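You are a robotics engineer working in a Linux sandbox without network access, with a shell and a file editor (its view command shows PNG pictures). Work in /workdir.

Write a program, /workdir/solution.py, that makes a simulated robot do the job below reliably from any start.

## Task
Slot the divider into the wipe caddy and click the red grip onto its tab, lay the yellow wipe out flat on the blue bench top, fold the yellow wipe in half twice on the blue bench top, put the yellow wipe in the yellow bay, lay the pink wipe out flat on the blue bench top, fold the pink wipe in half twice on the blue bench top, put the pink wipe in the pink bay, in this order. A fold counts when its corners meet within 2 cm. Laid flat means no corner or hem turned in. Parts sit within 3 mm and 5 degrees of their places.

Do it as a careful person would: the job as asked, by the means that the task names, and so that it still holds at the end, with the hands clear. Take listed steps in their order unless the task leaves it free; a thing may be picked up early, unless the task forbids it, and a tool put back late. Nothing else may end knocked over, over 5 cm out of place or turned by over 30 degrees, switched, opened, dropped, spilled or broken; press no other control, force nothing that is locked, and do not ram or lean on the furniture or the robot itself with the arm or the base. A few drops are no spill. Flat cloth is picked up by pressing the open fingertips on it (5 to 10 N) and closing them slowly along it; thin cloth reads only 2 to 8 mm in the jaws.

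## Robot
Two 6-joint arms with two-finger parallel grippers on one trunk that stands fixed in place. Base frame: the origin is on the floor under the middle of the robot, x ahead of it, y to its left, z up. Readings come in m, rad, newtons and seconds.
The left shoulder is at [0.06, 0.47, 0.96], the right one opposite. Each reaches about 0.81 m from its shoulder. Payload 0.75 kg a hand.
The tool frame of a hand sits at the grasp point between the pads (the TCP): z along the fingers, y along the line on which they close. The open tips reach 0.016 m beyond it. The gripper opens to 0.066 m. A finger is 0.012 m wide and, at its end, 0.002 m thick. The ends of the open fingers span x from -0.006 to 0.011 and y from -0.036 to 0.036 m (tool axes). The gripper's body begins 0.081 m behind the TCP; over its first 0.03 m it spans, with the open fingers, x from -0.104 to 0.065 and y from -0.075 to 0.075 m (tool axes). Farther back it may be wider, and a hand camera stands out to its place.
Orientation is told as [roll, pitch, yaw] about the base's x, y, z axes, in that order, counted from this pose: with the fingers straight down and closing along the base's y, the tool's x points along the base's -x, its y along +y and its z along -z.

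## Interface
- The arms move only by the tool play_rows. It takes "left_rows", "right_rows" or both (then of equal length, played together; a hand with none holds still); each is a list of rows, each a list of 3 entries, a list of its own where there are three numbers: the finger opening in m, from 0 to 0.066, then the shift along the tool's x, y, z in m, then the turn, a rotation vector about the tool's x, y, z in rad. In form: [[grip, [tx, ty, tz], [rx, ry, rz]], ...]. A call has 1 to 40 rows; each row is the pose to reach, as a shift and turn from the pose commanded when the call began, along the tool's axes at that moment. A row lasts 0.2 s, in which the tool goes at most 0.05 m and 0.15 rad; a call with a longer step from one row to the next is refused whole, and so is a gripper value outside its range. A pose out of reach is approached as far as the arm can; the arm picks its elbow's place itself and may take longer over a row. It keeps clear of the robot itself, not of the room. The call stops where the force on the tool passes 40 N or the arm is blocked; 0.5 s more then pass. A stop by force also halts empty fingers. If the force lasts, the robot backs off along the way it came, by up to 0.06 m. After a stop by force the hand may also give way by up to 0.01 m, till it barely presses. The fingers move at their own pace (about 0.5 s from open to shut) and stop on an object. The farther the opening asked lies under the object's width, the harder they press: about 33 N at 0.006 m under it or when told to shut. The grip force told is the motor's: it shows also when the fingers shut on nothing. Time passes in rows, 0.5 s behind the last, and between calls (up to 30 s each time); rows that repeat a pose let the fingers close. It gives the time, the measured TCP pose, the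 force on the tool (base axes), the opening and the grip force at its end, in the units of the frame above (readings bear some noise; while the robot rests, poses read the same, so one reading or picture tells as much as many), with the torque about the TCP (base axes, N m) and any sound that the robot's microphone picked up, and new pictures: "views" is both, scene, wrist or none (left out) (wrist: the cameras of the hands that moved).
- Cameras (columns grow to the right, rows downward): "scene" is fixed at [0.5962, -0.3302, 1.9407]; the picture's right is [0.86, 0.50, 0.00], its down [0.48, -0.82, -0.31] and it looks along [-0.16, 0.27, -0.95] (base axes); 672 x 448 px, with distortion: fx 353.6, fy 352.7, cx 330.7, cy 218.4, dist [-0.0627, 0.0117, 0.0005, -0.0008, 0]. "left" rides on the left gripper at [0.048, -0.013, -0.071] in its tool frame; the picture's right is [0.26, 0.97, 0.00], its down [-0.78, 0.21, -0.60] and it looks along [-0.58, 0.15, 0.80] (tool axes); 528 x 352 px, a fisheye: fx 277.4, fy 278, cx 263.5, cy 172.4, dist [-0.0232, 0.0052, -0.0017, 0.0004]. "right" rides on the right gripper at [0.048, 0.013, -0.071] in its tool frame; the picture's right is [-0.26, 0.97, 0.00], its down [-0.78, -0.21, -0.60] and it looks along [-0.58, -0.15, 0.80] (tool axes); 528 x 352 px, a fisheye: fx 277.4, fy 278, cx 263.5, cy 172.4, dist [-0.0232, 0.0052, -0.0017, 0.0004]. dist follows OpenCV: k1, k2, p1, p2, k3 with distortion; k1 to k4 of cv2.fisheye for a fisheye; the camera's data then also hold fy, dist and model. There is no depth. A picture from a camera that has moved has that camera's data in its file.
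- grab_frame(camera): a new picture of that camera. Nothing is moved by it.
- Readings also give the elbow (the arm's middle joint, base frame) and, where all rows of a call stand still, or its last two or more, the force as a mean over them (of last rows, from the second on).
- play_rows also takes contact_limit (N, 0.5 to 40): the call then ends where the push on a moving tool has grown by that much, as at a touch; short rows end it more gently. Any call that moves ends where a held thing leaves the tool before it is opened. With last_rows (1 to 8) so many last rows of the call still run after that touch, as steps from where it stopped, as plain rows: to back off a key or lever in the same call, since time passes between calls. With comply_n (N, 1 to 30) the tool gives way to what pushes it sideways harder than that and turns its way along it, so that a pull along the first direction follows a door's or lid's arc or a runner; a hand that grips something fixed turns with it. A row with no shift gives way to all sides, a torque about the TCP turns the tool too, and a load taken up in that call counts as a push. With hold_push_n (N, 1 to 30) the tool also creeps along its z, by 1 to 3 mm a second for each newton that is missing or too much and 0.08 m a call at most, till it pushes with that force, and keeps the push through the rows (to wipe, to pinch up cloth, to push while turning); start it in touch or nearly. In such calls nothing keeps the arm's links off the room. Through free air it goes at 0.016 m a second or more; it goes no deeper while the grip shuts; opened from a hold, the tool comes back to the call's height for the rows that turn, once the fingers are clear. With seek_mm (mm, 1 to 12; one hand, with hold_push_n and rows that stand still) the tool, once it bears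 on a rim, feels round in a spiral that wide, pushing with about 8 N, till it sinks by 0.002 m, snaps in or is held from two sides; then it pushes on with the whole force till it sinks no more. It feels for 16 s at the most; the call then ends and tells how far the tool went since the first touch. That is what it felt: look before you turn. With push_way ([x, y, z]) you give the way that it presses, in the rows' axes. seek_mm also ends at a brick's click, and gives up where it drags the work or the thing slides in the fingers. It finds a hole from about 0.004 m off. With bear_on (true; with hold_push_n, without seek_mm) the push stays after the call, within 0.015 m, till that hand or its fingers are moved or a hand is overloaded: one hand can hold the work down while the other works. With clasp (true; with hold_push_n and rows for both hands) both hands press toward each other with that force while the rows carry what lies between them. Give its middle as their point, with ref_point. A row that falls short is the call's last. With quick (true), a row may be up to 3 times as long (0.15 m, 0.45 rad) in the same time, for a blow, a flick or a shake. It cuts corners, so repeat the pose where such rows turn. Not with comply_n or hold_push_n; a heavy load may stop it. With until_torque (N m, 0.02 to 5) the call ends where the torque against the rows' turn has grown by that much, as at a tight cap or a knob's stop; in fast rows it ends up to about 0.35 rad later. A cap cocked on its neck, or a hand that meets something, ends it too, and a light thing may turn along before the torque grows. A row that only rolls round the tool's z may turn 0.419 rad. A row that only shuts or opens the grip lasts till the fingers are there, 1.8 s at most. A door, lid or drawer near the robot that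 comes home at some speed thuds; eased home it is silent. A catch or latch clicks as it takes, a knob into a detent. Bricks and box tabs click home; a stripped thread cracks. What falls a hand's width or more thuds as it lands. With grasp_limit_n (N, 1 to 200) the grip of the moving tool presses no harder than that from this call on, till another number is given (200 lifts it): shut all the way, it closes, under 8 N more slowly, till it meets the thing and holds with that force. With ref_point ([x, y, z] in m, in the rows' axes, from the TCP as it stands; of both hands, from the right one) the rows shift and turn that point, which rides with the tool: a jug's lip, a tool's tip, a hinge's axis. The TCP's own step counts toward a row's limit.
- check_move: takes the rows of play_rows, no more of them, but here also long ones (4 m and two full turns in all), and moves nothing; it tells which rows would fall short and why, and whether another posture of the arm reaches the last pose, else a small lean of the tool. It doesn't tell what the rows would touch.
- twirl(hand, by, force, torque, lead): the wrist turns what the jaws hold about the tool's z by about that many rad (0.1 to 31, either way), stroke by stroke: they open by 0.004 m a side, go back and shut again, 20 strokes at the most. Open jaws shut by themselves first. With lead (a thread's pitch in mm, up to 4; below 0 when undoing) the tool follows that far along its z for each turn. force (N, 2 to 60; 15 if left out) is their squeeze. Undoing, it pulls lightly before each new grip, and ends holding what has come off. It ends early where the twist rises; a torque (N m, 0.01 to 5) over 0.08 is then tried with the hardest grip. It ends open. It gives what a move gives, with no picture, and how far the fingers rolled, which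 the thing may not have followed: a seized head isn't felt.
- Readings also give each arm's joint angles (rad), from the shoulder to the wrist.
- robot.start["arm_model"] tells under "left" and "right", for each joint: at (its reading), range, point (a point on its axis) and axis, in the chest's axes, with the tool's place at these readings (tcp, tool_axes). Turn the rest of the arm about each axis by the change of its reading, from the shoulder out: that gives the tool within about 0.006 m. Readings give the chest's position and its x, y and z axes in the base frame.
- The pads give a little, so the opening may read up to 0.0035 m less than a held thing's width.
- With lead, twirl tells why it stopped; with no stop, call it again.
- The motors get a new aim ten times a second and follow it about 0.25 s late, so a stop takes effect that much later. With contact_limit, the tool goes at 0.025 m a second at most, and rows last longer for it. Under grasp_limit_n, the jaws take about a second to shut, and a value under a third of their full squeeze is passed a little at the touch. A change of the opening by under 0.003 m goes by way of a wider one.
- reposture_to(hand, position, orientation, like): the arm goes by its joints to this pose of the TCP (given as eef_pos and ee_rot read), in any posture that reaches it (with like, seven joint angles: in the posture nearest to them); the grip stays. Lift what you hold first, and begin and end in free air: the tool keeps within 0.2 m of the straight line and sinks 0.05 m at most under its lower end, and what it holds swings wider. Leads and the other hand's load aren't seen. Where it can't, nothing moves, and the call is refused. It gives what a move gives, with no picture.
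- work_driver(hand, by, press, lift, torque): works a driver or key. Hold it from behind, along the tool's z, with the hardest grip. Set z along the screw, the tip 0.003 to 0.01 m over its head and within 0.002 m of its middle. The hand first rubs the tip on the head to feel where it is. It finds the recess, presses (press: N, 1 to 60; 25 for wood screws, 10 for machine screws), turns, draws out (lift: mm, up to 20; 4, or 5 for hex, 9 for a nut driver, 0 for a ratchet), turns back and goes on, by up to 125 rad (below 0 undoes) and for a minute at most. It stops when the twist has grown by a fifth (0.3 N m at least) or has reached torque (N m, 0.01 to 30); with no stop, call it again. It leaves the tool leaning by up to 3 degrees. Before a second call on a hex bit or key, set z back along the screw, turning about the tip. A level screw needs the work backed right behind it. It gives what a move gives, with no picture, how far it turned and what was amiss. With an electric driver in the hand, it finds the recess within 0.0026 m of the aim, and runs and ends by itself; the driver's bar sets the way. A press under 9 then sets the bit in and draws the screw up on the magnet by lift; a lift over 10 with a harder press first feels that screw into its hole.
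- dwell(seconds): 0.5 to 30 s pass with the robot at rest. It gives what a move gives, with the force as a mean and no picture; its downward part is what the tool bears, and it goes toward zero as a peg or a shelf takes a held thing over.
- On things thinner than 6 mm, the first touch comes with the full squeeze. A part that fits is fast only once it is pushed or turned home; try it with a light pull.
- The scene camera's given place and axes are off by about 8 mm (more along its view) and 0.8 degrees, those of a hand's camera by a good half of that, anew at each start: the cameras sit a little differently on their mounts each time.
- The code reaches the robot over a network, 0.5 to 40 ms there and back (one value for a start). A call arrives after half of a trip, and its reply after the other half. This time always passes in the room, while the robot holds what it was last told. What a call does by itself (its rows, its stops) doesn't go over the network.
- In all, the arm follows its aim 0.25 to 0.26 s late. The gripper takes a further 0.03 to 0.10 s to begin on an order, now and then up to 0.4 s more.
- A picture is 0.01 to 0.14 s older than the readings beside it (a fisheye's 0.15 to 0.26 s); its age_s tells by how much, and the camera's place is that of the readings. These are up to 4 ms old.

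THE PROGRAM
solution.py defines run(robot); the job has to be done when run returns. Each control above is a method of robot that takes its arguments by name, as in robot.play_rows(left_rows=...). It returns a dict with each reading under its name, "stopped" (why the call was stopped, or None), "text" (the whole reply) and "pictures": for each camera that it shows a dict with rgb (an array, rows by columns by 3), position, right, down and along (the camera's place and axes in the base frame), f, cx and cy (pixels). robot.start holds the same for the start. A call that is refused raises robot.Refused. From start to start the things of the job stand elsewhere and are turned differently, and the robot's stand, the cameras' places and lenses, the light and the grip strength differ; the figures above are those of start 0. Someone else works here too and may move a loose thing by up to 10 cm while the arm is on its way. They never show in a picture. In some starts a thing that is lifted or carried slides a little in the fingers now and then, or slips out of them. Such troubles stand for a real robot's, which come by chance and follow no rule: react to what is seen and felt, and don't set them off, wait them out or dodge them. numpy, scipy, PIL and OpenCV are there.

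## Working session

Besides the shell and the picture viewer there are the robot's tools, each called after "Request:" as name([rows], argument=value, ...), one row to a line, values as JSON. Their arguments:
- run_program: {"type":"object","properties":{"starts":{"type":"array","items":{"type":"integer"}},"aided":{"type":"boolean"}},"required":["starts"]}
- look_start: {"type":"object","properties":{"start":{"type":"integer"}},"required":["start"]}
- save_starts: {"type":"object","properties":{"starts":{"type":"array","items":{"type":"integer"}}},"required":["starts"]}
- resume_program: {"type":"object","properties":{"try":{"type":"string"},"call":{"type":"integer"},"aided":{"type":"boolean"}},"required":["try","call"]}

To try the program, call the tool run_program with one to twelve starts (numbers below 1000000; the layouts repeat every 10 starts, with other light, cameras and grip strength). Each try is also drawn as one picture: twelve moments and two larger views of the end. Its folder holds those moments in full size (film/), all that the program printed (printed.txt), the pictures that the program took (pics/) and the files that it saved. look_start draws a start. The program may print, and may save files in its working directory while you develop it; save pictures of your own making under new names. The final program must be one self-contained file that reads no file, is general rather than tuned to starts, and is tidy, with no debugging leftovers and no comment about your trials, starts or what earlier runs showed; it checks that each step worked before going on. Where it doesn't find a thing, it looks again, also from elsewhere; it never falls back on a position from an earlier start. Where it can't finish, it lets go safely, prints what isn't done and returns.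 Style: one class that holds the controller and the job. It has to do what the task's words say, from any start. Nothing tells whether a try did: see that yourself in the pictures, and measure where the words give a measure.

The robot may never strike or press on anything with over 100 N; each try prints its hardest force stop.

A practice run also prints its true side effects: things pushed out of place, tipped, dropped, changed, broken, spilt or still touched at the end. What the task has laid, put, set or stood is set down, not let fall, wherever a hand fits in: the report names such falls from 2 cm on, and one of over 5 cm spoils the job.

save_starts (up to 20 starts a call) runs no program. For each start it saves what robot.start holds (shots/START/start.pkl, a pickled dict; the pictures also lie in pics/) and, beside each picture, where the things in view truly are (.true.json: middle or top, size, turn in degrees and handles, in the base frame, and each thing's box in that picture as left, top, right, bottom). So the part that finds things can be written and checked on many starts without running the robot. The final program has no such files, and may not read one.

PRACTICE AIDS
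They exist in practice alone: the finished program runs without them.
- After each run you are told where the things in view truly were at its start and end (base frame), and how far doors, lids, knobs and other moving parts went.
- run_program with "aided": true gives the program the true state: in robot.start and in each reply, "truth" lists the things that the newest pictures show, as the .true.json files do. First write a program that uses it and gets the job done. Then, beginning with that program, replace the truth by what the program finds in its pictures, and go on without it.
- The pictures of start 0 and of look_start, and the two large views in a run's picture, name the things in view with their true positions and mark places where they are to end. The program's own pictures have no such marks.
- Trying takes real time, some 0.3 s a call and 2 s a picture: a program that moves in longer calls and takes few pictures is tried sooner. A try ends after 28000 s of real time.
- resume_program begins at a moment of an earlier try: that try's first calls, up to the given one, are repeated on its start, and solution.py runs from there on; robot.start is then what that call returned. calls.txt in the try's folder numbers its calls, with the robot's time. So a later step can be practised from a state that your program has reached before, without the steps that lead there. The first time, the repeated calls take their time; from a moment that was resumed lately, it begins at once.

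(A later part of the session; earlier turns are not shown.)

```bash
cd /workdir; cat dev/spread.py dev/shape.py
```

```text
    # ------------------------------------------------------------ spreading a wipe

    def grab(self, inset, away=None):
        """Pinches the wipe where it reaches farthest from a point, or from its middle. Gives the hand that has it."""
        mask = self.wipe_mask(self.survey(), BENCH_Z + 0.008)
        if mask is None:
            raise RuntimeError("the %s wipe was not found" % self.colour)
        points = map_points(np.argwhere(mask), BENCH_Z + 0.002)
        room = cv2.distanceTransform(np.uint8(mask), cv2.DIST_L2, 5)[mask] * CELL
        away = points.mean(0) if away is None else at(away, points[0, 2])
        points = points[np.argsort(-np.linalg.norm(points - away, axis=1) - 4 * np.minimum(room, inset))]
        rims = [outline(outline_of(pose, size), 0.005)[0] for pose, size, _ in self.boxes()[1:]]
        rims = KDTree(np.vstack(rims + [placed(self.caddy, np.outer(np.linspace(-0.1, 0.1, 41), [0, 1, 0]))])[:, :2])
        for hand in HANDS:
            spots = points[(points[:, 1] > self.wall) | (hand == "right")]
            while len(spots):
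                for skew in (0.0, 0.4, -0.4, 0.8, -0.8):
                    bearing = self.bearing(hand, spots[0])
                    yaw = bearing + wrap(heading(spots[0] - away) + skew - bearing, np.pi)
                    fingers = spots[0] + np.outer([-0.028, 0, 0.028], way(yaw + np.pi / 2))
                    pose = rims.query(fingers[:, :2])[0].min() > 0.019 and self.stance(hand, spots[0], yaw, True)
                    if pose:
                        log('grab', hand, (1000 * spots[0]).round(), skew, np.arccos(-pose[1][2, 2]).round(2), nearest(self, spots[0]))  # dev
                        self.hover({hand: pose}, 0.08)
                        self.look(hand)  # dev
                        self.pinch({hand: pose}, 0.05)
                        self.check_hold(hand)
                        return hand
                spots = spots[np.linalg.norm(spots - spots[0], axis=1) > 0.006]
        raise RuntimeError("the %s wipe is out of reach" % self.colour)

    def catch_poses(self, corners, style=HEM[0], least=0.008):
        """For each hand the best pose to pinch its corner, with the heading of the finger that moves; or None.

        A corner is given by its point and the heading in which it points."""
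        poses, outs = {hand: self.target(hand) for hand in HANDS}, {}
        for hand, (corner, out) in corners.items():
            options = []
            for skew, side in product(np.linspace(-0.9, 0.9, 13), (-1, 1)):
                yaw = out + skew + side * np.pi / 2
                border = corner + 0.014 * (np.sqrt(0.5) / np.cos(np.pi / 4 - abs(skew)) * way(out + skew) - way(out))
                pose = self.pinch_pose(hand, border, out + skew, yaw, style)
                if pose is not None:
                    room = min(self.clearance({**poses, hand: (pose[0] + lift * UP, pose[1])}) for lift in (0, 0.05))
                    cost = abs(wrap(yaw - self.bearing(hand, corner))) + 6 * abs(skew) + 80 * max(0.04 - room, 0)
                    options += [(cost, pose, out + skew)] * int(room > least)
            if not options:
                return None
            _, poses[hand], outs[hand] = min(options, key=lambda option: option[0])
        return {hand: poses[hand] for hand in corners}, outs

    def sight_tip(self, hand, corner, out):
        """Where a hand's camera sees the tip that is expected at a point and points toward out."""
        view = self.look(hand)
        cloth = to_map(view, getattr(view, self.colour), BENCH_Z + WIPE_THICKNESS)
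        points = map_points(np.argwhere(sum(blobs(cloth, 100), np.zeros(MAP_SHAPE))))
        points = points[np.linalg.norm(points - at(corner, BENCH_Z), axis=1) < 0.03]
        ahead = (points - corner) @ way(out)
        if len(points) < 15 or ahead.max() > 0.026:
            raise RuntimeError("the wipe's corner is not where it was")
        seen = points[ahead > ahead.max() - 0.003].mean(0) + 0.002 * way(out)
        log('catch', hand, 'scene->wrist', (1000 * (seen - corner)[:2]).round(0), 'out %.2f' % out, 'truth', nearest(self, seen))  # dev
        return seen, out

    def catch(self, corners):
        """Pinches a corner with each of the hands. Gives the headings of the fingers that moved."""
        def plan(hands, style):
            found = self.catch_poses({hand: self.sight_tip(hand, *corners[hand]) for hand in hands}, style, -0.002)
            if found is None:
                raise RuntimeError("the wipe's corner is out of reach")
            return found

        self.hover(self.catch_poses(corners)[0])
        return self.nip(list(corners), plan)[1]

    def catch_tip(self, hand, held):
        """Pinches the tip of the wipe's outline that lies farthest from the held points."""
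        def distance(tip):
            return min(np.linalg.norm((tip.point - point)[:2]) for point in held)

        mask = self.wipe_mask(self.look("scene"))
        tips = [] if mask is None else [tip for tip in tips_of(mask) if distance(tip) > 0.1]
        for tip in sorted(tips, key=lambda tip: 0.03 * abs(tip.angle - np.pi / 2) - distance(tip)):
            if self.catch_poses({hand: (tip.point, tip.out)}):
                return self.catch({hand: (tip.point, tip.out)})
        raise RuntimeError("no corner of the wipe shows")

    def hang_length(self):
        """Lifts the wipe with the left hand. Gives how far it hangs down, as the right hand's camera sees it."""
        top = at(self.site + [0.05, 0.14, 0], BENCH_Z + 0.47)
        self.carry({"left": [np.r_[at(self.tip("left"), BENCH_Z + 0.15), self.yaw("left")],
                             np.r_[at((self.tip("left") + top) / 2, top[2] - 0.07), self.yaw("left")],
                             np.r_[top, self.bearing("left", top)]]}, speed=0.2)
        self.check_hold("left")
        axes = attitude(self.bearing("right", top), 1.1)
        self.swing({"right": (top - 0.26 * UP + axes @ [0.05, 0, -0.24], axes)}, grips={"right": OPEN}, hold=2)
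        view = self.look("right")
        self.park(["right"])
        found = blobs(getattr(view, self.colour), 1500)
        if not found:
            raise RuntimeError("the wipe does not hang from the hand")
        seen = rays(view, np.argwhere(found[0])[:, ::-1])
        ahead = unit((top - view.place) * [1, 1, 0])
        lowest = view.place[2] + np.percentile(seen[:, 2] / (seen @ ahead), 0.05) * ((top - view.place) @ ahead)
        log('length %.3f' % (top[2] - lowest), rel(self, 'left', truth(self)))  # dev
        return np.clip(top[2] - lowest, 0.15, 1.42 * WIPE)

    def trail_by_one(self, length, drop):
        """Draws what hangs from the left hand out across the bench, so that its lowest corner trails."""
        route = [np.r_[self.site + [0.09, along - 0.11, length + rise], -np.pi / 2]
                 for along, rise in ((-0.02, 0.04), (0, 0.015), (0.12, -0.03), (0.09 + drop, -drop))]
        self.carry({"left": route[:1]}, lean=0.6, hold=3)
        self.carry({"left": route[1:]}, lean=0.6, speed=0.12)
        self.check_hold("left")

    def pair_marks(self, middle, span):
        """The fingertips and yaws of the two hands when they stand side by side."""
        return {hand: np.r_[middle + [0, SIDE[hand] * span / 2, 0], self.yaw(hand)] for hand in HANDS}

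    def stretch(self, span, outs=None):
        """Lifts the wipe with both hands, turns it across the bench and pulls from a span until it is taut. Gives the span.

        With outs, the headings in which two corners of one edge point, the hands turn so that neither is twisted."""
        tips = {hand: self.tip(hand) for hand in HANDS}
        line, centre = tips["left"] - tips["right"], (tips["left"] + tips["right"]) / 2
        top, spin = self.site + [0.13, 0, 0.32], wrap(np.pi / 2 - heading(line))
        routes = {}
        for hand, side in SIDE.items():
            bearing = self.bearing(hand, top)
            first = wrap(self.yaw(hand) - bearing)
            if outs:
                out = outs[hand] + spin
                last = np.clip(first + spin + wrap(side * np.pi * (0.75 if np.cos(out) < 0 else -0.25) - out), -2.2, 2.2)
            else:
                last = -bearing
            routes[hand] = [np.r_[at(centre + t * (top - centre), centre[2] + np.sqrt(t) * (top - centre)[2])
                                  + side * span / 2 * way(heading(line) + t * spin), bearing + first + t * (last - first)]
                            for t in np.linspace(0, 1, 7)[1:]]
        self.carry(routes, lean=0.2)
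        while True:
            span += 0.012
            self.carry({hand: [mark] for hand, mark in self.pair_marks(top, span).items()}, lean=0.2)
            self.check_hold(*HANDS)
            left, right = (position + TIP * axes[:, 2] for position, axes in map(self.pose, HANDS))
            reached = np.linalg.norm(left - right)
            if reached < span - 0.011 or span > 1.45 * WIPE:
                log('span %.3f reached %.4f' % (span, reached), [self.opening(h) for h in HANDS], 'yaws', [round(self.yaw(h), 2) for h in HANDS], (1000 * (truth(self, 'scene') - top)).round().astype(int).tolist())  # dev
                return reached

    def trail_by_both(self, span, longest, shortest, rest):
        """Lays out what hangs between the hands by drawing it toward the robot; they end at the height rest."""
        start = shortest + 0.05 + 2 * (longest - shortest)
        while any(self.stance(hand, mark[:3], mark[3]) is None
                  for hand, mark in self.pair_marks(self.site + [0.035 + start, 0, longest + 0.03], span).items()):
            start -= 0.01
            if start < 0.2:
                raise RuntimeError("the hands cannot reach")
        run = [(start + 0.01, longest + 0.03), (start, longest), (min(shortest - 0.01, start - 0.04), shortest - 0.025),
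               (0.04, max(rest, 0.045)), (0.008, max(rest, 0.03)), (0.0, rest)]
        marks = [self.pair_marks(self.site + [0.018 + out, 0, height], span) for out, height in run]
        self.carry({hand: [marks[0][hand]] for hand in HANDS}, hold=4)
        log('lay from %.2f' % start, (1000 * (truth(self, 'scene') - (self.tip('left') + self.tip('right')) / 2)).round().astype(int).tolist())  # dev
        self.carry({hand: [mark[hand] for mark in marks[1:]] for hand in HANDS}, speed=0.11, hold=1)
        self.check_hold(*HANDS)

    def find_edge(self, inset):
        """From any heap, gets the two ends of one of the wipe's edges into the hands. Gives their span.

        The lowest point of a hanging wipe is a corner. Held by two opposite corners, it lies down as a triangle."""
        away = None
        for attempt in range(TRIES):
            if self.grab(inset, away) == "right":
                self.release("right")
                continue
            length = self.hang_length()
            if length > 0.3 - 0.03 * attempt:
                break
            self.trail_by_one(length, length - 0.04)
            away = self.tip("left")
            self.release("left")
        else:
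            raise RuntimeError("the wipe does not hang out")
        for attempt in range(2):
            self.trail_by_one(length, min(length - 0.07, 0.22) - 0.04 * attempt)
            self.catch_tip("right", [self.tip("left")])
            span = self.stretch(max(length - 0.08, 0.19))
            if span > 1.2 * WIPE or attempt:
                break
            self.release("right")
        for _ in range(2):
            self.trail_by_both(span - 0.012, 0.26, 0.19, 0.06)
            held = [self.tip(hand) for hand in HANDS]
            self.set_grip({"left": 0.035}, rows=2)
            self.shift("left", 0.06 * UP)
            self.park(["left"])
            span = self.stretch(0.21, {"right": -np.pi / 2, **self.catch_tip("left", held)})
            if span < 0.3:
                break
        return span

    def sound_edges(self, quad):
        """The hems in a wipe's outline, each as a corner for either hand. That which hung free when it was laid comes first."""
        edges = sorted(edges_of(quad.mask), key=lambda edge: edge.flaw - 0.02 * np.cos(edge.facing)) if quad else []
        log('edges', [(round(wrap(e.facing), 1), round(e.flaw, 3)) for e in edges])  # dev
        hems = [[(tip.point, tip.out) for tip in edge.ends[::1 if np.cos(edge.facing) > 0.3 else -1]]
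                for edge in edges if min(tip.point[0] for tip in edge.ends) > NEAREST - 0.02]
        if self.lies_square(quad):
            hems.insert(0, [(quad.corners[k] - (quad.gaps[k] - 0.003) * way(quad.outs[k]), quad.outs[k]) for k in (1, 2)])
        return [dict(zip(("right", "left"), hem)) for hem in hems]

    def bring_near(self, quad, edge):
        """Slides a spread wipe until the hands can reach an edge of it. Gives whether there was such a place."""
        middle, spare = quad.corners.mean(0), quad.corners[:, 0].min() - outline_of(self.bench, BENCH_SIZE)[:, 0].min()
        shifts = [np.array([x, y, 0]) for x, y in product(-np.arange(0, spare + 0.025, 0.015), np.arange(-0.045, 0.05, 0.015))]
        for shift in sorted(shifts, key=np.linalg.norm)[1:] if np.linalg.norm(middle - self.site - [WIPE / 2, 0, 0]) < 0.08 else ():
            if self.catch_poses({hand: (point + shift, out) for hand, (point, out) in edge.items()}):
                shift = shift + 0.012 * unit(shift)
                log('bring near', shift)  # dev
                self.slide({hand: [self.stance(hand, at(middle + step + [-0.03, 0.1 * SIDE[hand], 0], BENCH_Z + 0.001), 0.0)
                                   for step in (0, shift)] for hand in HANDS}, 0.0)
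                return True
        return False

    def take_edge(self, quad):
        """Takes the two corners of the soundest hem that the hands can reach. Gives their span, or None if there is none."""
        edges = self.sound_edges(quad)
        if edges and not self.catch_poses(edges[0]) and self.bring_near(quad, edges[0]):
            edges = self.sound_edges(self.wipe_shape())
        for corners in filter(self.catch_poses, edges):
            span = np.linalg.norm(corners["left"][0] - corners["right"][0])
            return self.stretch(min(span - 0.04, 0.23), self.catch(corners))
        return None

    def smooth_hem(self, quad, corners):
        """Strokes the two corners of a hem outward along it, each while the other hand pins it, and presses them down."""
        along = unit(quad.corners[corners["left"]] - quad.corners[corners["right"]])
        strokes = {hand: [self.touch_pose(hand, quad.corners[k] - short * SIDE[hand] * along, quad.outs[k], 0.012)
                          for short in (0.045, 0.0)] for hand, k in corners.items()}
        if not all(map(all, strokes.values())) or self.clearance({hand: stroke[1] for hand, stroke in strokes.items()}) < -0.003:
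            return
        self.hover({hand: stroke[0] for hand, stroke in strokes.items()}, 0.03, 0.0)
        self.glide({hand: stroke[:1] for hand, stroke in strokes.items()}, speed=0.07, pushes=dict.fromkeys(HANDS, STROKE_PUSH))
        for hand, other in OTHER.items():
            log('stroke', hand, {h: (1000 * (self.pose(h)[0] - self.target(h)[0])).round(1).tolist() for h in HANDS})  # dev
            self.glide({hand: strokes[hand], other: [self.target(other)] * 2}, speed=0.04,
                       pushes={hand: STROKE_PUSH, other: PIN_PUSH}, hold=1)
        self.play({hand: [self.goal[hand]] for hand in HANDS}, pushes=dict.fromkeys(HANDS, PAT_PUSH), hold=1)
        log('stroked', {h: ((1000 * (self.pose(h)[0] - strokes[h][1][0])).round(1).tolist(), (self.look(h), nearest(self, self.tip(h)))[1]) for h in HANDS})  # dev
        self.rise(*HANDS)

    def lies_square(self, quad):
        """Whether the wipe is spread out, but for its very corners."""
        return measures(quad, WIPE, WIPE, 0.018, 0.03, 0.01) and quad.gaps.max() < 0.025

    def lies_at_site(self, quad):
        return np.abs(quad.corners[[0, 3], 0] - self.site[0] - 0.01).max() < 0.035 and abs(quad.corners[:, 1].mean() - self.site[1]) < 0.035

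    def lies_flat(self, quad, slack=0.0):
        """Whether the wipe is a full square, with no corner or hem turned in, where both hands can fold it."""
        slack += 0.002 * min(self.layings, 4)
        return self.smoothings > 0 and measures(quad, WIPE, WIPE, 0.013, 0.017 + slack, 0.008) and self.lies_at_site(quad) \
            and quad.gaps.max() < 0.01 + slack

    def lay_out(self, quad):
        """Smooths a wipe that is spread out. Any other is hung from the two ends of one edge and laid out anew."""
        square = self.lies_square(quad)
        if square and self.lies_at_site(quad) and self.smoothings < 1:
            self.smoothings += 1
            log('SMOOTH')  # dev
            self.smooth_hem(quad, {"right": 0, "left": 3})
            if quad.gaps[1:3].max() > 0.008:
                self.smooth_hem(quad, {"right": 1, "left": 2})
            return
        self.layings, self.misses, self.smoothings = self.layings + 1, 0 if square else self.misses + 1, 0
        span = self.take_edge(quad) if self.misses < 3 else None
        log('RELAY' if span else 'SCRATCH')  # dev
        if span is None:
            self.misses, span = 0, self.find_edge(0.015 + 0.005 * ((self.layings - 1) % 3))
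        self.trail_by_both(span - 0.005, 0.29, 0.275, 0.005)
        self.let_go({hand: SIDE[hand] * 0.75 * np.pi for hand in HANDS}, 0.02, 0.018)


# ---------------------------------------------------------------- the shape of a wipe

def border_of(mask):
    """Evenly spaced points, counter-clockwise, round the largest part of a map mask."""
    cells = max(cv2.findContours(np.uint8(mask), cv2.RETR_EXTERNAL, cv2.CHAIN_APPROX_NONE)[0], key=len)[:, 0, ::-1]
    points = ndimage.gaussian_filter1d(map_points(np.vstack([cells, cells[:1]])), 1.0, axis=0, mode="wrap")
    run = np.r_[0, np.cumsum(np.linalg.norm(np.diff(points, axis=0), axis=1))]
    points = between(points, np.interp(np.arange(0, run[-1], CELL), run, np.arange(len(run))))
    return points if np.cross(points, np.roll(points, -1, 0))[:, 2].sum() > 0 else points[::-1]


def tips_of(mask, arm=14):
    """The pointed places of an outline, counter-clockwise: each with its point, way out and angle."""
    border = border_of(mask)
    back, ahead = (np.roll(border, side * arm, 0) - np.roll(border, side * 3, 0) for side in (1, -1))
    angles = np.arctan2(np.cross(ahead, back)[:, 2], np.sum(ahead * back, 1)) % (2 * np.pi)
    chords = np.linalg.norm(np.roll(border, arm, 0) - np.roll(border, -arm, 0), axis=1) + (angles > np.pi)
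    return [SimpleNamespace(point=border[k], index=k, angle=angles[k], out=heading(-unit(back[k]) - unit(ahead[k])))
            for k in np.flatnonzero((chords == ndimage.minimum_filter1d(chords, arm + 1, mode="wrap")) & (angles < 2.5))]


def edges_of(mask):
    """The stretches of an outline that may be a whole hem: the tips at their ends, the way they face, and their flaw."""
    border, tips, edges = border_of(mask), [tip for tip in tips_of(mask) if 0.9 < tip.angle < 2.3], []
    for first, second in zip(tips, tips[1:] + tips[:1]):
        chord = second.point - first.point
        length = np.linalg.norm(chord)
        if 0.72 * WIPE < length < 1.08 * WIPE:
            hem = np.roll(border, -first.index, 0)[:(second.index - first.index) % len(border)]
            stray = np.abs(np.cross(hem - first.point, chord)[:, 2]).max() / length
            flaw = 0.5 * abs(length - WIPE) + 0.5 * stray + 0.04 * (abs(first.angle - np.pi / 2) + abs(second.angle - np.pi / 2))
            edges += [SimpleNamespace(ends=(first, second), facing=heading(chord) - np.pi / 2, flaw=flaw)] * int(flaw < 0.08)
    return edges


def quad_of(mask):
    """The four-sided figure that fits an outline best, or None.

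    Its corners run counter-clockwise from the near right one. gaps tells how far the outline
    stays from each corner, and bends how far it strays from the side that begins there."""
    border = border_of(mask)
    middle, length, width, yaw = box_of(border)
    corners = rectangle(middle, length, width, yaw)
    corners = np.roll(corners, -np.argmin(corners[:, 0] + corners[:, 1]), 0)
    for _ in range(3):
        sides = np.roll(corners, -1, 0) - corners
        lengths = np.linalg.norm(sides, axis=1)
        along = np.einsum("nkc,kc->nk", border[:, None] - corners, sides) / lengths
        off = np.abs(np.cross(border[:, None] - corners, sides)[..., 2]) / lengths
        owned = (np.argmin(off, 1)[:, None] == np.arange(4)) & (along > 0.028) & (along < lengths - 0.028)
        if owned.sum(0).min() < 15:
            return None
        lines = [cv2.fitLine(np.float32(border[own, :2]), cv2.DIST_L1, 0, 1e-4, 1e-3)[:, 0] for own in owned.T]
        lines = np.array([[dy, -dx, dx * y - dy * x] for dx, dy, x, y in lines], float)
        meets = np.cross(np.roll(lines, 1, 0), lines)
        if np.abs(meets[:, 2]).min() < 0.5:
            return None
        corners = np.c_[meets[:, :2] / meets[:, 2:], border[:4, 2]]
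    return SimpleNamespace(mask=mask, corners=corners, sides=np.linalg.norm(np.roll(corners, -1, 0) - corners, axis=1),
                           gaps=np.linalg.norm(border[:, None] - corners, axis=2).min(0), bends=np.where(owned, off, 0).max(0),
                           outs=[heading(unit(corners[k] - corners[k - 1]) + unit(corners[k] - corners[k - 3])) for k in range(4)])


def measures(quad, depth, width, over=0.025, under=0.025, bend=0.02):
    """Whether a four-sided figure is the rectangle of this depth and width, with nothing standing out of it."""
    excess = np.inf if quad is None else quad.sides - [depth, width] * 2
    return np.all((-under < excess) & (excess < over)) and quad.bends.max() < bend


def corner_toward(quad, toward):
    """That corner of a figure which points most nearly toward a heading, and its own heading."""
    return max(zip(quad.corners, quad.outs), key=lambda corner: np.cos(corner[1] - toward))


def border_from(view, cloth, start, along, offsets, reach=0.04):
    """How far from a point the cloth gives way to the bench along a direction, or None.

    It is looked for on lines that lie beside the point by the offsets, counted to the left."""
    steps = np.arange(-reach, reach, 0.0005)
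    pixels = project(view, start + offsets[:, None, None] * np.cross(UP, along) + steps[:, None] * along)
    cloth, bare = (sample(mask, pixels) > 0.5 for mask in (cloth, view.blue))
    ends = cloth[:, :-7] & ~cloth[:, 1:-6] & bare[:, 7:]
    found = [steps[np.flatnonzero(line)[-1]] for line in ends if line.any()]
    return np.median(found) if len(found) > 2 + len(offsets) // 20 else None
```

```bash
cd /workdir; cat dev/harness.py dev/dbg.py; cat cks.txt | tail -5; cat resume.txt; cat sm.sh lg.sh
```

```text
# ================================================================ development harness
import os, pickle, time, json
np.set_printoptions(precision=4, suppress=True, linewidth=220)


class Spy:
    def __init__(self, robot):
        self._r, self.start, self.Refused, self.n, self.truth, self.t = robot, robot.start, robot.Refused, 0, {}, 0
        self.f = open('log.txt', 'w'); self.job = None; self.t0 = time.time()
        self.note(robot.start)

    def note(self, reply):
        for t in reply.get('truth') or []:
            self.truth[t['name']] = t
        self.t = reply.get('time', self.t)

    def __getattr__(self, name):
        def call(**kw):
            try:
                reply = getattr(self._r, name)(**kw)
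            except self.Refused as e:
                log('REFUSED', name, e); raise
            self.n += 1
            self.note(reply)
            open('texts.txt', 'a').write('## %d %s\n%s\n' % (self.n, name, reply['text']))
            if reply.get('stopped'):
                log('STOP', reply['stopped'])
            extra = [l for l in reply['text'].split('\n') if not l.startswith(('time', 'left_', 'right_', 'left joints', 'right joints', 'chest', 'taken', 'stopped', 'stops so'))]
            if extra: log('TEXT', extra)
            return reply
        return call


def log(*a):
    print('[%d %.0fs %.0fr]' % (SPY.n, SPY.t, time.time() - SPY.t0), *a, file=SPY.f, flush=True)


def mark_of(reply):
    return ','.join('%.4f' % v for v in [*reply['left_eef_pos'], *reply['right_eef_pos'], reply['time']])


def checkpoint(job, name):
    state = {k: v for k, v in job.__dict__.items() if k not in ('robot', 'reply') and not callable(v)}
    pickle.dump((SPY.n, state), open('ck_%d.pkl' % SPY.n, 'wb'))
    open('/workdir/cks.txt', 'a').write('%s/ck_%d.pkl %s\n' % (os.getcwd(), SPY.n, mark_of(job.reply)))
    log('CHECKPOINT', name)


def keep(name, thing):
    os.makedirs('dbg', exist_ok=True)
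    pickle.dump(thing, open('dbg/%03d_%s.pkl' % (SPY.n, name), 'wb'))


def start_job(robot, cls):
    global SPY
    SPY = Spy(robot)
    if 'arm_model' in robot.start and robot.start['time'] < 0.01:
        job = cls(SPY)
    else:
        job = cls.__new__(cls)
        words = open('/workdir/resume.txt').read().split()
        mine = np.array(mark_of(robot.start).split(','), float)
        known = [l.split() for l in open('/workdir/cks.txt')]
        known = [(np.abs((np.array(m.split(','), float) - mine) * ([1] * 6 + [0.01])).max(), p) for p, m in known]
        if known and min(known)[0] < 0.002: words = [min(known)[1]]
        log('resumed', words, min(known, default=None))
        n, state = pickle.load(open(words[0], 'rb'))
        job.__dict__.update(state); job.robot, job.reply = SPY, robot.start; SPY.n = n
        job.__dict__.setdefault('trays', {}); job.__dict__.setdefault('snapped', False)
        if len(words) > 1:
            SPY.n = int(words[1])
            for h in HANDS:
                job.goal[h], job.lag[h], job.push[h] = job.read_joints(h) + job.offset[h], SAG.copy(), 0.0
                job.grip[h] = job.opening(h) if job.opening(h) > 0.009 else 0.0
                job.anchor(h)
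    look = job.look
    def logged_look(camera):
        view = look(camera)
        keep(camera, dict(lens=view.lens, place=view.place, axes=view.axes, truth=dict(SPY.truth), caddy=job.caddy, bench=job.bench,
                          pose={h: job.pose(h) for h in HANDS}, opening={h: job.opening(h) for h in HANDS}))
        return view
    job.look = logged_look
    play = job.play
    def logged_play(paths, *a, **k):
        r = play(paths, *a, **k)
        with open('plays.pkl', 'ab') as f:
            for h in paths:
                pickle.dump((SPY.n, h, job.read_joints(h), job.goal[h] - job.offset[h] - job.lag[h], job.goal[h] - job.offset[h], job.reply[h + '_wrist_force'], job.reply[h + '_moment'], k.get('hold', 0), r), f)
        return r
    job.play = logged_play
    return job


def truth(job, camera=None):
    if camera: job.look(camera)
    return np.array(SPY.truth[job.colour + ' wipe']['own_corners'])


def rel(job, h, C):
    return (1000 * (C - job.tip(h))).round(0).astype(int).tolist()


def nearest(job, p):
    C = truth(job); k = np.argmin(np.linalg.norm((C - p)[:, :2], axis=1))
    return int(k), (1000 * (C[k] - at(p, BENCH_Z))).round(0).astype(int).tolist()


def pairs(C):
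    d = C[:, None] - C
    return 'xy %.0f 3d %.0f' % (1000 * np.linalg.norm(d[..., :2], axis=2).max(), 1000 * np.linalg.norm(d, axis=2).max())


def report(job, q):
    C = truth(job); t = SPY.truth[job.colour + ' wipe']; mm = lambda v: (1000 * np.array(v)).round(0).astype(int).tolist()
    log('STATE', job.colour, mm(C - [0, 0, BENCH_Z]), 'open', t['lies_open'], 'top', mm(t['top_z'] - BENCH_Z), 'sides', mm(np.linalg.norm(C - np.roll(C, 1, 0), axis=1)), pairs(C))
    log('QUAD', None if q is None else (mm(q.corners[:, :2]), 'sides', mm(q.sides), 'gaps', mm(q.gaps), 'bends', mm(q.bends)))
    if SPY.t > SPY.start['time'] + 0.5: checkpoint(job, 'shape')


def part_truth(boxes):
    return SPY.truth['red grip' if boxes is GRIP else 'divider']


def part_error(pose, boxes):
    t = part_truth(boxes)
    return (1000 * (at(pose, 0) - at(t['centre'], 0)) @ rot_z(pose[2]))[:2].round(1), np.degrees(wrap(pose[2] - np.radians(t['yaw']), np.pi)).round(1)


def show(job, boxes, name):
    job.look('right'); t = part_truth(boxes)
    p, R = job.pose('right')
    log(name, t['centre'], t['yaw'], t['tilt'], t['foot_top_z'], 'tool err', (1000 * (p - job.target('right')[0])).round(1), job.opening('right'))


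P = dict(depth=0.014, ridge=14.0, side=False, aside=0.03, arc=(((0.135, 0.10), (0.085, 0.068)), ((0.044, 0.04), (0.012, 0.02))), off=((0.02, 0.008), (0.025, 0.07)))


def begin(job):
    if job.caddy is None:
        for h in HANDS: job.anchor(h)
        log('steady', job.calibrate()); checkpoint(job, 'calibrated')


def run(robot):
    job = start_job(robot, WipeJob)
    for k in ('homes', 'inward'): job.__dict__.setdefault(k, {})
    start = int(os.getcwd().split('start')[-1].split('_')[0])
    try:
        exec(open('/workdir/cmd.txt').read(), {**globals(), 'job': job, 'start': start})
    except Exception:
        import traceback; log(traceback.format_exc())


def tell(job, name, cam='right'):
    C = truth(job, cam); t = SPY.truth[job.colour + ' wipe']
    log(name, (1000 * (C - [*C[np.argmin(C[:, 2]), :2], BENCH_Z])).round().astype(int).tolist(), pairs(C), 'top', round(1000 * (t['top_z'] - BENCH_Z)))
/workdir/runs/104_start7/ck_541.pkl 0.2533,0.5558,1.0428,0.2533,-0.5461,1.0445,988.7000
/workdir/runs/104_start7/ck_551.pkl 0.2541,0.5541,1.0420,0.2536,-0.5453,1.0443,1014.7000
/workdir/runs/104_start7/ck_573.pkl 0.2546,0.5547,1.0437,0.2520,-0.5462,1.0394,1052.3000
/workdir/runs/104_start3/ck_566.pkl 0.2520,0.5531,1.0454,0.2515,-0.5564,1.0428,1060.6000
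/workdir/runs/104_start3/ck_648.pkl 0.2528,0.5525,1.0453,0.2507,-0.5586,1.0384,1219.3000
/workdir/runs/086_start2/ck_213.pkl 235
#!/bin/bash
for r in "$@"; do echo "== $r"; sed 's/np.int64//g; s/np.float64//g; s/array//g; s/  */ /g' /workdir/runs/$r/log.txt | grep "${G:-STATE\|QUAD\|SMOOTH\|RELAY\|SCRATCH\|TROUBLE\|NOT DONE\|fold\|stow\|home\|Error}" | grep -v "STEP.*lay_out" | sed 's/^\[\([0-9]*\) \([0-9]*s\) [0-9]*r\]/[\1 \2]/; s/, /,/g' | awk '/QUAD/{sub(/^\[[0-9]* [0-9]*s\] QUAD/,""); gsub(/\047/,""); printf " |%s", $0; next} {printf "\n%s", $0}' | sed 's/STATE //; s/ xy [0-9][0-9][0-9] 3d [0-9]*//' | cut -c1-${W:-260}; echo; done
#!/bin/bash
for r in "$@"; do echo "== $r"; sed 's/np.int64//g; s/np.float64//g; s/array//g; s/  */ /g' /workdir/runs/$r/log.txt | grep -v "${V:-zzzz}" | cut -c1-${W:-200}; done
```

```bash
cd /workdir; grep -n "^def " dev/expt.py dev/expn.py dev/exp10.py dev/exp11.py dev/expf.py dev/expb.py | cut -c1-170; ls runs | sed -n '40,140p' | tr '\n' ' '; ls runs/065_start1
```

```text
dev/expt.py:3:def towel(self, strip, from_spine, width=0.064, look=True, lean=0.0, reach=None):
dev/expt.py:33:def study(self, hand, point, out, yaw, style, push=7.0, slide=1.0, shots=(2, 4, 6), lift=0.04, lean=0.0):
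dev/expt.py:55:def nip(self, hand, point, out, style, push=7.0, slide=1.0, lean=0.0, roll=0.0, rows=6, lift=0.04, yaw=None):
dev/expt.py:81:def ends(job, left, right):
dev/expt.py:92:def side_look(job, point, dist=0.24, yaw=0.75):
dev/expt.py:97:def corner_fold(job, path, style=(0.03, 0.008, 0.004), turn_by=-np.pi / 2, speed=0.1):
dev/expt.py:116:def turn_strip(self, strip, push=4.0):
dev/expt.py:138:def fold2(self, quad, lean=(0.4, 0.25), style=(0.03, 0.008, 0.004), skew=0.7, spin=1.3, aside=0.02, short=0.02, zend=0.02, opening=(0.03, 0.015)):
dev/expt.py:173:def ridge(self, strip, push=7.0, width=0.064, from_spine=0.0725, rows=6, lift=0.2, hand='left', look=True):
dev/expt.py:192:def watch(self, quad, style, push=7.0, aside=0.03, skew=0.0, slide=1.0, rows=8, lean=0.2, rise=0.0):
dev/expt.py:218:def squeeze(self, hand, corner, out, depth, lean=0.0, push=5.0, width=0.046, yaw=None, shots=2):
dev/expt.py:244:def corner_pose(self, hand, corner, out, lean=0.0):
dev/expt.py:252:def fold3(self, quad, lean=0.45, end=(0.35, 0.2), short=0.012, zend=0.012, opening=0.025, marks=None):
dev/expt.py:284:def fold4(self, quad, lean=0.0, short=0.012, zend=0.014, opening=0.025, spin=1.0):
dev/expt.py:321:def curl(self, corner, out, lift=0.02, inward=0.012, hand='right'):
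dev/expt.py:330:def fold5(self, quad, lift=0.02, inward=0.0, aside=0.01, style=(0.03, 0.014, 0.004), lean=0.3, stop=False):
dev/expt.py:366:def foldB(self, quad, lean=0.0, out_run=((0.285, 0.315), (0.295, 0.285), (0.385, 0.25), (0.50, 0.15)), back_run=(((0.11, 0.105), (0.07, 0.068)), ((0.035, 
dev/expt.py:409:def curl_catch(self, quad, lift, inward, skew, style, push=3.0, aside=0.008, lean=0.0):
dev/expt.py:436:def fold6(self, quad, run=((0.0, 0.125), (0.07, 0.10), (0.115, 0.06), (0.14, 0.022)), lean=0.0, left=0.0, opening=0.03):
dev/expt.py:457:def carry6(self, run, left=0.0, opening=0.03, spin=(0.4, 0.7, 0.9, 1.0), lean=0.0):
dev/expt.py:473:def pat(self, hand, points, yaw, push=6.0, width=0.0):
dev/expn.py:2:def tell(job, name, cam='right'):
dev/expn.py:7:def iron(self, hand, point, ahead, run=((0.002, 0.04), (0.002, 0.028), (0.012, 0.007)), push=5.0, width=OPEN, first=True):
dev/expn.py:18:def grasp2(self, strip, styles=((0.025, 0.012, 0.006), (0.03, 0.008, 0.0045), (0.045, -0.008, 0.0)), lean=0.0, depth=0.014):
dev/expn.py:46:def carry2(self, table=SECOND_FOLD, end_lean=0.0, opening=0.03):
dev/expn.py:65:def finish2(job, pats=True):
dev/expn.py:72:def stereo(job, centre, hand='right'):
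dev/expn.py:81:def brush(job, c, out, hand='right'):
dev/expn.py:89:def stow2(self, pack, colour, style=SPINE, push=7.0, rim=((0.15, 0.16), (0.10, 0.145), (0.05, 0.11), (0.0, 0.07), (-0.04, 0.04), (-0.06, 0.015))):
dev/expn.py:105:def corner_toward(q, toward):
dev/expn.py:110:def squeeze3(self, corner, out, depth, width=OPEN, push=5.0):
dev/expn.py:122:def lay3(self, colour, out, final, depth, route=((0.19, 0.25), (0.205, 0.2), (0.185, 0.165), (0.10, 0.10), (0.03, 0.04), (0.0, 0.016))):
dev/expn.py:142:def pat(self, hand, point, push=6.0, floor=BENCH_Z):
dev/expn.py:150:def stroke(self, hand, point, out, run, push=6.0):
dev/expn.py:159:def rest2(self, ahead, marks, yaw_end, opening=0.03, by=0.02):
dev/expn.py:173:def arcpat(self, point, out, run=((0.042, 0.05), (0.032, 0.028), (0.014, 0.005)), push=6.0, hand='right', width=0.0):
dev/exp10.py:3:def stiffness(job, h):
dev/exp10.py:9:def trial(job, q, P, aside=0.025, push=7, pics=True):
dev/exp10.py:28:def run(robot):
dev/exp10.py:34:def vee(job, q, lean, off=0.0, steps=(-2, 0, 2, 4, 6, 8, 4, 0), push=5.0, aside=0.025):
dev/exp10.py:51:def ridge(job, T, width=0.045, push=7.0, pics=True, rows=6):
dev/exp10.py:64:def towel(job, q, h='left', **k):
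dev/exp10.py:77:def towel(job, q, h='left', run=((0.0, 0.15), (0.04, 0.105), (0.10, 0.10), (0.19, 0.04), (0.22, 0.008)), y0=0.24, **k):
dev/exp10.py:90:def pat(job, h, k, inset=0.004, push=5.0, hold=1):
dev/exp10.py:100:def pairs(C):
dev/exp10.py:105:def stow(job, q, off=(0, 0), turn90=False, width=0.055, push=7.0, spread=3.0):
dev/exp11.py:6:def tow1(job, q, aside=0.085, end_x=0.31, width=0.064, push=7.0, run=RUN, sign=-1):
dev/exp11.py:25:def tow2(job, q, h='left', end=(0.38, 0.14), sign=1, width=0.064, push=7.0, run=RUN, off=0.0):
dev/exp11.py:41:def stow2(job, q, inset=0.05, width=0.05, push=7.0, spread=3.0, across=False):
dev/exp11.py:65:def stow3(job, q, style=(0.025, 0.012, 0.0045), push=7.0, path=((0.13, 0.10), (0.02, 0.10), (-0.03, 0.07), (-0.06, 0.03), (-0.066, 0.012))):
dev/expf.py:3:def vcatch(job, h, corner, out, yaw, inset=0.025, gap=0.007, tilt=0.07, push=7, slide=1.0, lift=0.02):
dev/expf.py:20:def arc(job, ends, yaws, height, rest=0.006, n=8):
dev/expf.py:33:def trial(job, h, k, inset, gap=0.007, dz=0.0022, push=7, slide=1.0, rows=5, pat=True):
dev/expb.py:3:def corners(job, colour):
dev/expb.py:10:def peer(job, h, mid, height=0.22):
dev/expb.py:20:def overview(job, h, colour):
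dev/expb.py:27:def catch(job, h, corner, out, inset=0.025, gap=0.005, tilt=0.06, push=7, pics=True, rows=4):
dev/expb.py:50:def facing(toward, lean, roll=0.0):
dev/expb.py:54:def watch(job, h, point, toward, back=0.2, lean=1.0, roll=0.0):
dev/expb.py:64:def side_pose(job, h, tip, lean, roll=0.0):
dev/expb.py:69:def gaze(job, h, point, back=0.25, lean=1.0):
dev/expb.py:79:def heap_grasp(job, h, colour):
dev/expb.py:91:def rel(job, h, C):
dev/expb.py:97:def truth(job, camera=None):
dev/expb.py:102:def nearest(job, p):
dev/expb.py:107:def state(job, name):
dev/expb.py:113:def shape(job, name):
024_start7 025_start7 026_start7 027_start7 028_start0 028_start3 028_start8 028_start9 029_start0 029_start2 029_start4 029_start9 030_start1 030_start12 030_start13 030_start4 030_start5 030_start6 030_start7 030_start8 031_start7 032_start7 033_start7 034_start7 035_start7 036_start7 037_start7 038_start7 039_start7 040_start7 041_start7 042_start7 043_start7 044_start7 045_start7 046_start7 047_start7 048_start7 049_start7 050_start1 050_start2 050_start6 050_start8 051_start1 052_start1 053_start1 054_start7 055_start1 056_start1 057_start1 058_start7 059_start1 060_start1 061_start1 062_start1 063_start1 064_start1 065_start1 066_start1 067_start1 068_start1 069_start1 070_start1 071_start1 072_start1 073_start1 074_start1 075_start1 076_start1 077_start1 078_start1 079_start1 080_start1 081_start1 082_start1 083_start1 084_start1 084_start2 084_start5 084_start8 085_start8 086_start0 086_start2 086_start8 086_start9 087_start2 088_start2 089_start2 090_start2 091_start2 092_start2 093_start2 094_start2 095_start2 096_start2 097_start2 098_start2 099_start2 100_start2 101_start2 102_start2 calls.txt
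ck_150.pkl
dbg
film
film.png
log.txt
pics
plays.pkl
printed.txt
solution.py
texts.txt
```

```bash
cd /workdir; for r in 058 059 060 061 062 063 064 065 067 068 069; do V='CHECKPOINT\|resumed\|TEXT\|corner\|down' W=190 ./lg.sh $(ls runs | grep ^$r) | head -14; done
```

```text
== 058_start7
[187 289s 1r] fit_caddy 151 147 [-0.5 0.6 -1.7]
[187 289s 1r] trays {'white': ([ 0.3447, 0.4278, -1.501 ]), 'black': ([ 0.666 , 0.3019, -1.4312])} {'white wash tray': ([0.35, 0.426, 0.752], -85.0)}
[188 289s 2r] STATE yellow [[280, -127, 1], [565, -125, 1], [573, 155, 6], [283, 158, 15]] open 1.0 top 15 sides [285, 285, 280, 290] xy 407 3d 407
[188 289s 2r] QUAD ([[274, -132], [566, -131], [564, 160], [274, 160]], 'sides', [292, 291, 290, 293], 'gaps', [9, 9, 6, 5], 'bends', [3, 2, 2, 2])
[197 304s 26r] pinched [0.0019, 0.0019]
[206 312s 59r] laid [[[8, -265, 11], [23, -256, -19], [22, 27, -14], [4, 3, 21]], [[-4, -27, 11], [10, -18, -19], [9, 265, -14], [-9, 241, 21]]] [([ 0., -1., -1.]), ([-2., 0., -2.])]
[214 322s 76r] STATE yellow [[489, -111, 19], [488, -107, 1], [485, 178, 2], [498, 169, 1]] open 0.5 top 19 sides [281, 18, 285, 16] xy 289 3d 290
[214 322s 76r] QUAD ([[344, -119], [489, -115], [482, 178], [346, 178]], 'sides', [144, 293, 136, 297], 'gaps', [7, 8, 6, 3], 'bends', [2, 5, 2, 2])
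[220 336s 109r] pinched [0.0032]
[222 343s 137r] hang [[71, -13, -121], [61, -5, -121], [59, 22, -121], [44, 38, -119]]
[224 348s 159r] combed [[75, 102, -34], [67, 105, -27], [87, 99, -27], [85, 97, -26]]
[231 362s 192r] STATE yellow [[430, 38, 1], [422, 41, 7], [443, 36, 6], [442, 34, 7]] open 0.26 top 34 sides [14, 10, 22, 2] xy 22 3d 22
[231 362s 192r] QUAD ([[288, -103], [430, -94], [438, 37], [278, 54]], 'sides', [142, 131, 160, 158], 'gaps', [5, 6, 3, 17], 'bends', [1, 1, 3, 2])
== 059_start1
[123 225s 1r] STATE yellow [[487, 143, 10], [498, -146, 6], [498, -147, 1], [484, 147, 4]] open 0.51 top 10 sides [8, 289, 5, 294] xy 294 3d 294
[123 225s 1r] QUAD ([[354, -154], [499, -153], [489, 144], [345, 140]], 'sides', [145, 298, 144, 294], 'gaps', [3, 3, 5, 2], 'bends', [1, 1, 1, 1])
[129 239s 46r] pinched [0.0055]
[130 239s 48r] gathered [[96, 146, -7], [103, -138, -11], [105, -139, -15], [93, 150, -12]]
[135 258s 129r] hang 0.005 [[17, 10, -172], [52, -14, -161], [40, 3, -170], [19, 7, -190]] xy 42 3d 49
[144 281s 226r] STATE yellow [[382, 107, 10], [420, 79, 1], [406, 98, 1], [386, 124, 8]] open 0.28 top 32 sides [18, 48, 24, 34] xy 56 3d 57
[144 281s 226r] QUAD ([[341, -91], [479, -27], [389, 129], [276, 39]], 'sides', [153, 180, 145, 146], 'gaps', [6, 13, 10, 22], 'bends', [2, 2, 26, 2])
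== 060_start1
== 061_start1
[130 237s 37r] left (0.032, 0.008, 0.004) push 7 slide 1 roll 0 rows 6 out 1.6: open 2.8 tip [-42. 1. 34.] low,top [[10, -19, -4], [3, -30, 24]]
[139 251s 69r] right (0.032, 0.008, 0.004) push 7 slide 1 roll 0 rows 6 out -1.6: open 12.8 tip [-37. -3. 25.] low,top [[7, 42, -19], [5, 40, -14]]
== 062_start1
[130 237s 35r] left (0.03, 0.008, 0.004) push 7 slide 1 roll 0 rows 6 out 0.8: open 2.4 tip [-40. 2. 34.] low,top [[0, -2, 8], [0, -2, 19]]
[139 251s 66r] right (0.04, 0.008, 0.004) push 7 slide 1 roll 0 rows 6 out -0.8: open 2.9 tip [-52. -7. 25.] low,top [[25, 33, -24], [9, 25, -7]]
== 063_start1
[130 238s 28r] left (0.03, 0.008, 0.004) push 7 slide 1 roll 0.4 rows 10 out 1.6: open 2.3 tip [-40. 1. 35.] low,top [[17, -17, -5], [-5, -36, 16]]
[139 252s 61r] right (0.03, 0.008, 0.004) push 13 slide 1 roll 0 rows 10 out -1.6: open 12.8 tip [-34. -3. 24.] low,top [[8, 33, -23], [5, 29, -14]]
== 064_start1
[130 236s 30r] left (0.03, 0.008, 0.004) push 7 slide 1 roll 0 rows 6 out 0.8: open 2.4 tip [-35. 3. 14.] low,top [[-1, -3, 7], [-1, -1, 18]]
[145 246s 81r] Traceback (most recent call last):
 File "solution.py", line 1931, in run
 exec(open('/workdir/cmd.txt').read(), {**globals(), 'job': job, 'start': start})
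 ~~~~^^^^^^^^^^^^^^^^^^^^^^^^^^^^^^^^^^^^^^^^^^^^^^^^^^^^^^^^^^^^^^^^^^^^^^^^^^^^
 File "<string>", line 1, in <module>
 job.let_go({'left': -np.pi / 4})
 ~~~~~~~~~~^^^^^^^^^^^^^^^^^^^^^^
 File "solution.py", line 1372, in let_go
 self.glide({hand: [self.leaning(hand, tips[hand] + (width / 2 + ahead) * way(outs[hand]) + up * UP, axes[hand])
 ~~~~~~~~~~~~^^^^^^^^^^^^^^^^^^^^^^^^^^^^^^^^^^^^^^^^^^^^^^^^^^^^^^^^^^^^^^^^^^^^^^^^^^^^^^^^
 File "solution.py", line 1357, in leaning
 raise RuntimeError("the %s hand cannot reach" % hand)
== 065_start1
[130 236s 29r] left (0.03, 0.008, 0.004) push 7 slide 1 roll 0 rows 6 out 0.8: open 2.4 tip [-35. 3. 14.] low,top [[-1, -3, 7], [-1, -3, 18]]
[150 262s 118r] STATE yellow [[539, -20, 1], [519, -19, 3], [519, -20, 1], [530, -11, 8]] open 0.27 top 46 sides [15, 20, 2, 16] xy 20 3d 20
[150 262s 118r] QUAD ([[375, -2], [544, -25], [537, 127], [393, 130]], 'sides', [170, 152, 144, 133], 'gaps', [3, 7, 5, 5], 'bends', [1, 1, 2, 1])
== 067_start1
[134 249s 1r] STATE yellow [[589, -53, 9], [301, -68, 5], [300, -68, 1], [593, -50, 4]] open 0.51 top 11 sides [7, 288, 4, 294] xy 294 3d 294
[134 249s 1r] QUAD ([[302, -71], [597, -59], [584, 86], [297, 74]], 'sides', [295, 145, 287, 145], 'gaps', [4, 9, 2, 3], 'bends', [2, 1, 2, 1])
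[134 249s 1r] room 0.00030822878845652296
[143 265s 28r] pinched [0.0, 0.0019]
[143 265s 28r] Traceback (most recent call last):
 File "solution.py", line 1987, in run
 exec(open('/workdir/cmd.txt').read(), {**globals(), 'job': job, 'start': start})
 ~~~~^^^^^^^^^^^^^^^^^^^^^^^^^^^^^^^^^^^^^^^^^^^^^^^^^^^^^^^^^^^^^^^^^^^^^^^^^^^^
 File "<string>", line 1, in <module>
 File "solution.py", line 1817, in fold2
 self.pinch(poses, style[0] + style[1], outs)
 ~~~~~~~~~~^^^^^^^^^^^^^^^^^^^^^^^^^^^^^^^^^^
 File "solution.py", line 1345, in pinch
== 068_start1
[134 249s 1r] STATE yellow [[589, -53, 9], [301, -68, 5], [300, -68, 1], [593, -50, 4]] open 0.51 top 11 sides [7, 288, 4, 294] xy 294 3d 294
[134 249s 1r] QUAD ([[302, -71], [596, -59], [584, 86], [297, 74]], 'sides', [295, 145, 287, 145], 'gaps', [4, 8, 3, 2], 'bends', [2, 1, 2, 1])
[134 249s 1r] room 0.024341105555776878
[143 263s 29r] pinched [0.0025, 0.0022]
[145 263s 32r] held [[256, -7, -7], [-7, 4, -4], [-6, 2, -5], [260, -4, -12]]
[146 266s 42r] room 0.022899421154946364
[149 267s 50r] room 0.08515136870638537
[152 269s 58r] room 0.04899899712783709
[154 269s 61r] laid [[86, -8, -58], [1, 6, 3], [-51, 36, -47], [90, -6, -64]] [([-98., -6., 62.]), ([0., 0., 0.])]
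[162 281s 79r] STATE yellow [[469, -70, 9], [418, -85, 11], [318, -30, 13], [473, -68, 3]] open 0.31 top 44 sides [7, 53, 114, 160] xy 160 3d 160
[162 281s 79r] QUAD ([[267, -32], [467, -116], [495, 68], [367, 87]], 'sides', [217, 186, 129, 156], 'gaps', [22, 45, 4, 1], 'bends', [31, 31, 1, 13])
== 069_start1
[123 225s 1r] STATE yellow [[487, 143, 10], [498, -146, 6], [498, -147, 1], [484, 147, 4]] open 0.51 top 10 sides [8, 289, 5, 294] xy 294 3d 294
[123 225s 1r] QUAD ([[354, -154], [499, -153], [489, 144], [345, 140]], 'sides', [145, 298, 144, 294], 'gaps', [3, 3, 5, 2], 'bends', [1, 1, 1, 2])
[129 237s 24r] push 14 open 0.0305 [[56, 133, 9], [70, -134, 4], [70, -135, 0], [54, 138, 3]]
[131 240s 32r] push 14 open 0.0029 [[54, 120, 8], [62, -127, 4], [64, -129, 0], [51, 131, 4]]
[135 249s 66r] hang 0.0028 [[63, 17, -129], [23, -50, -131], [42, -41, -132], [50, 12, -149]] xy 78 3d 78
```

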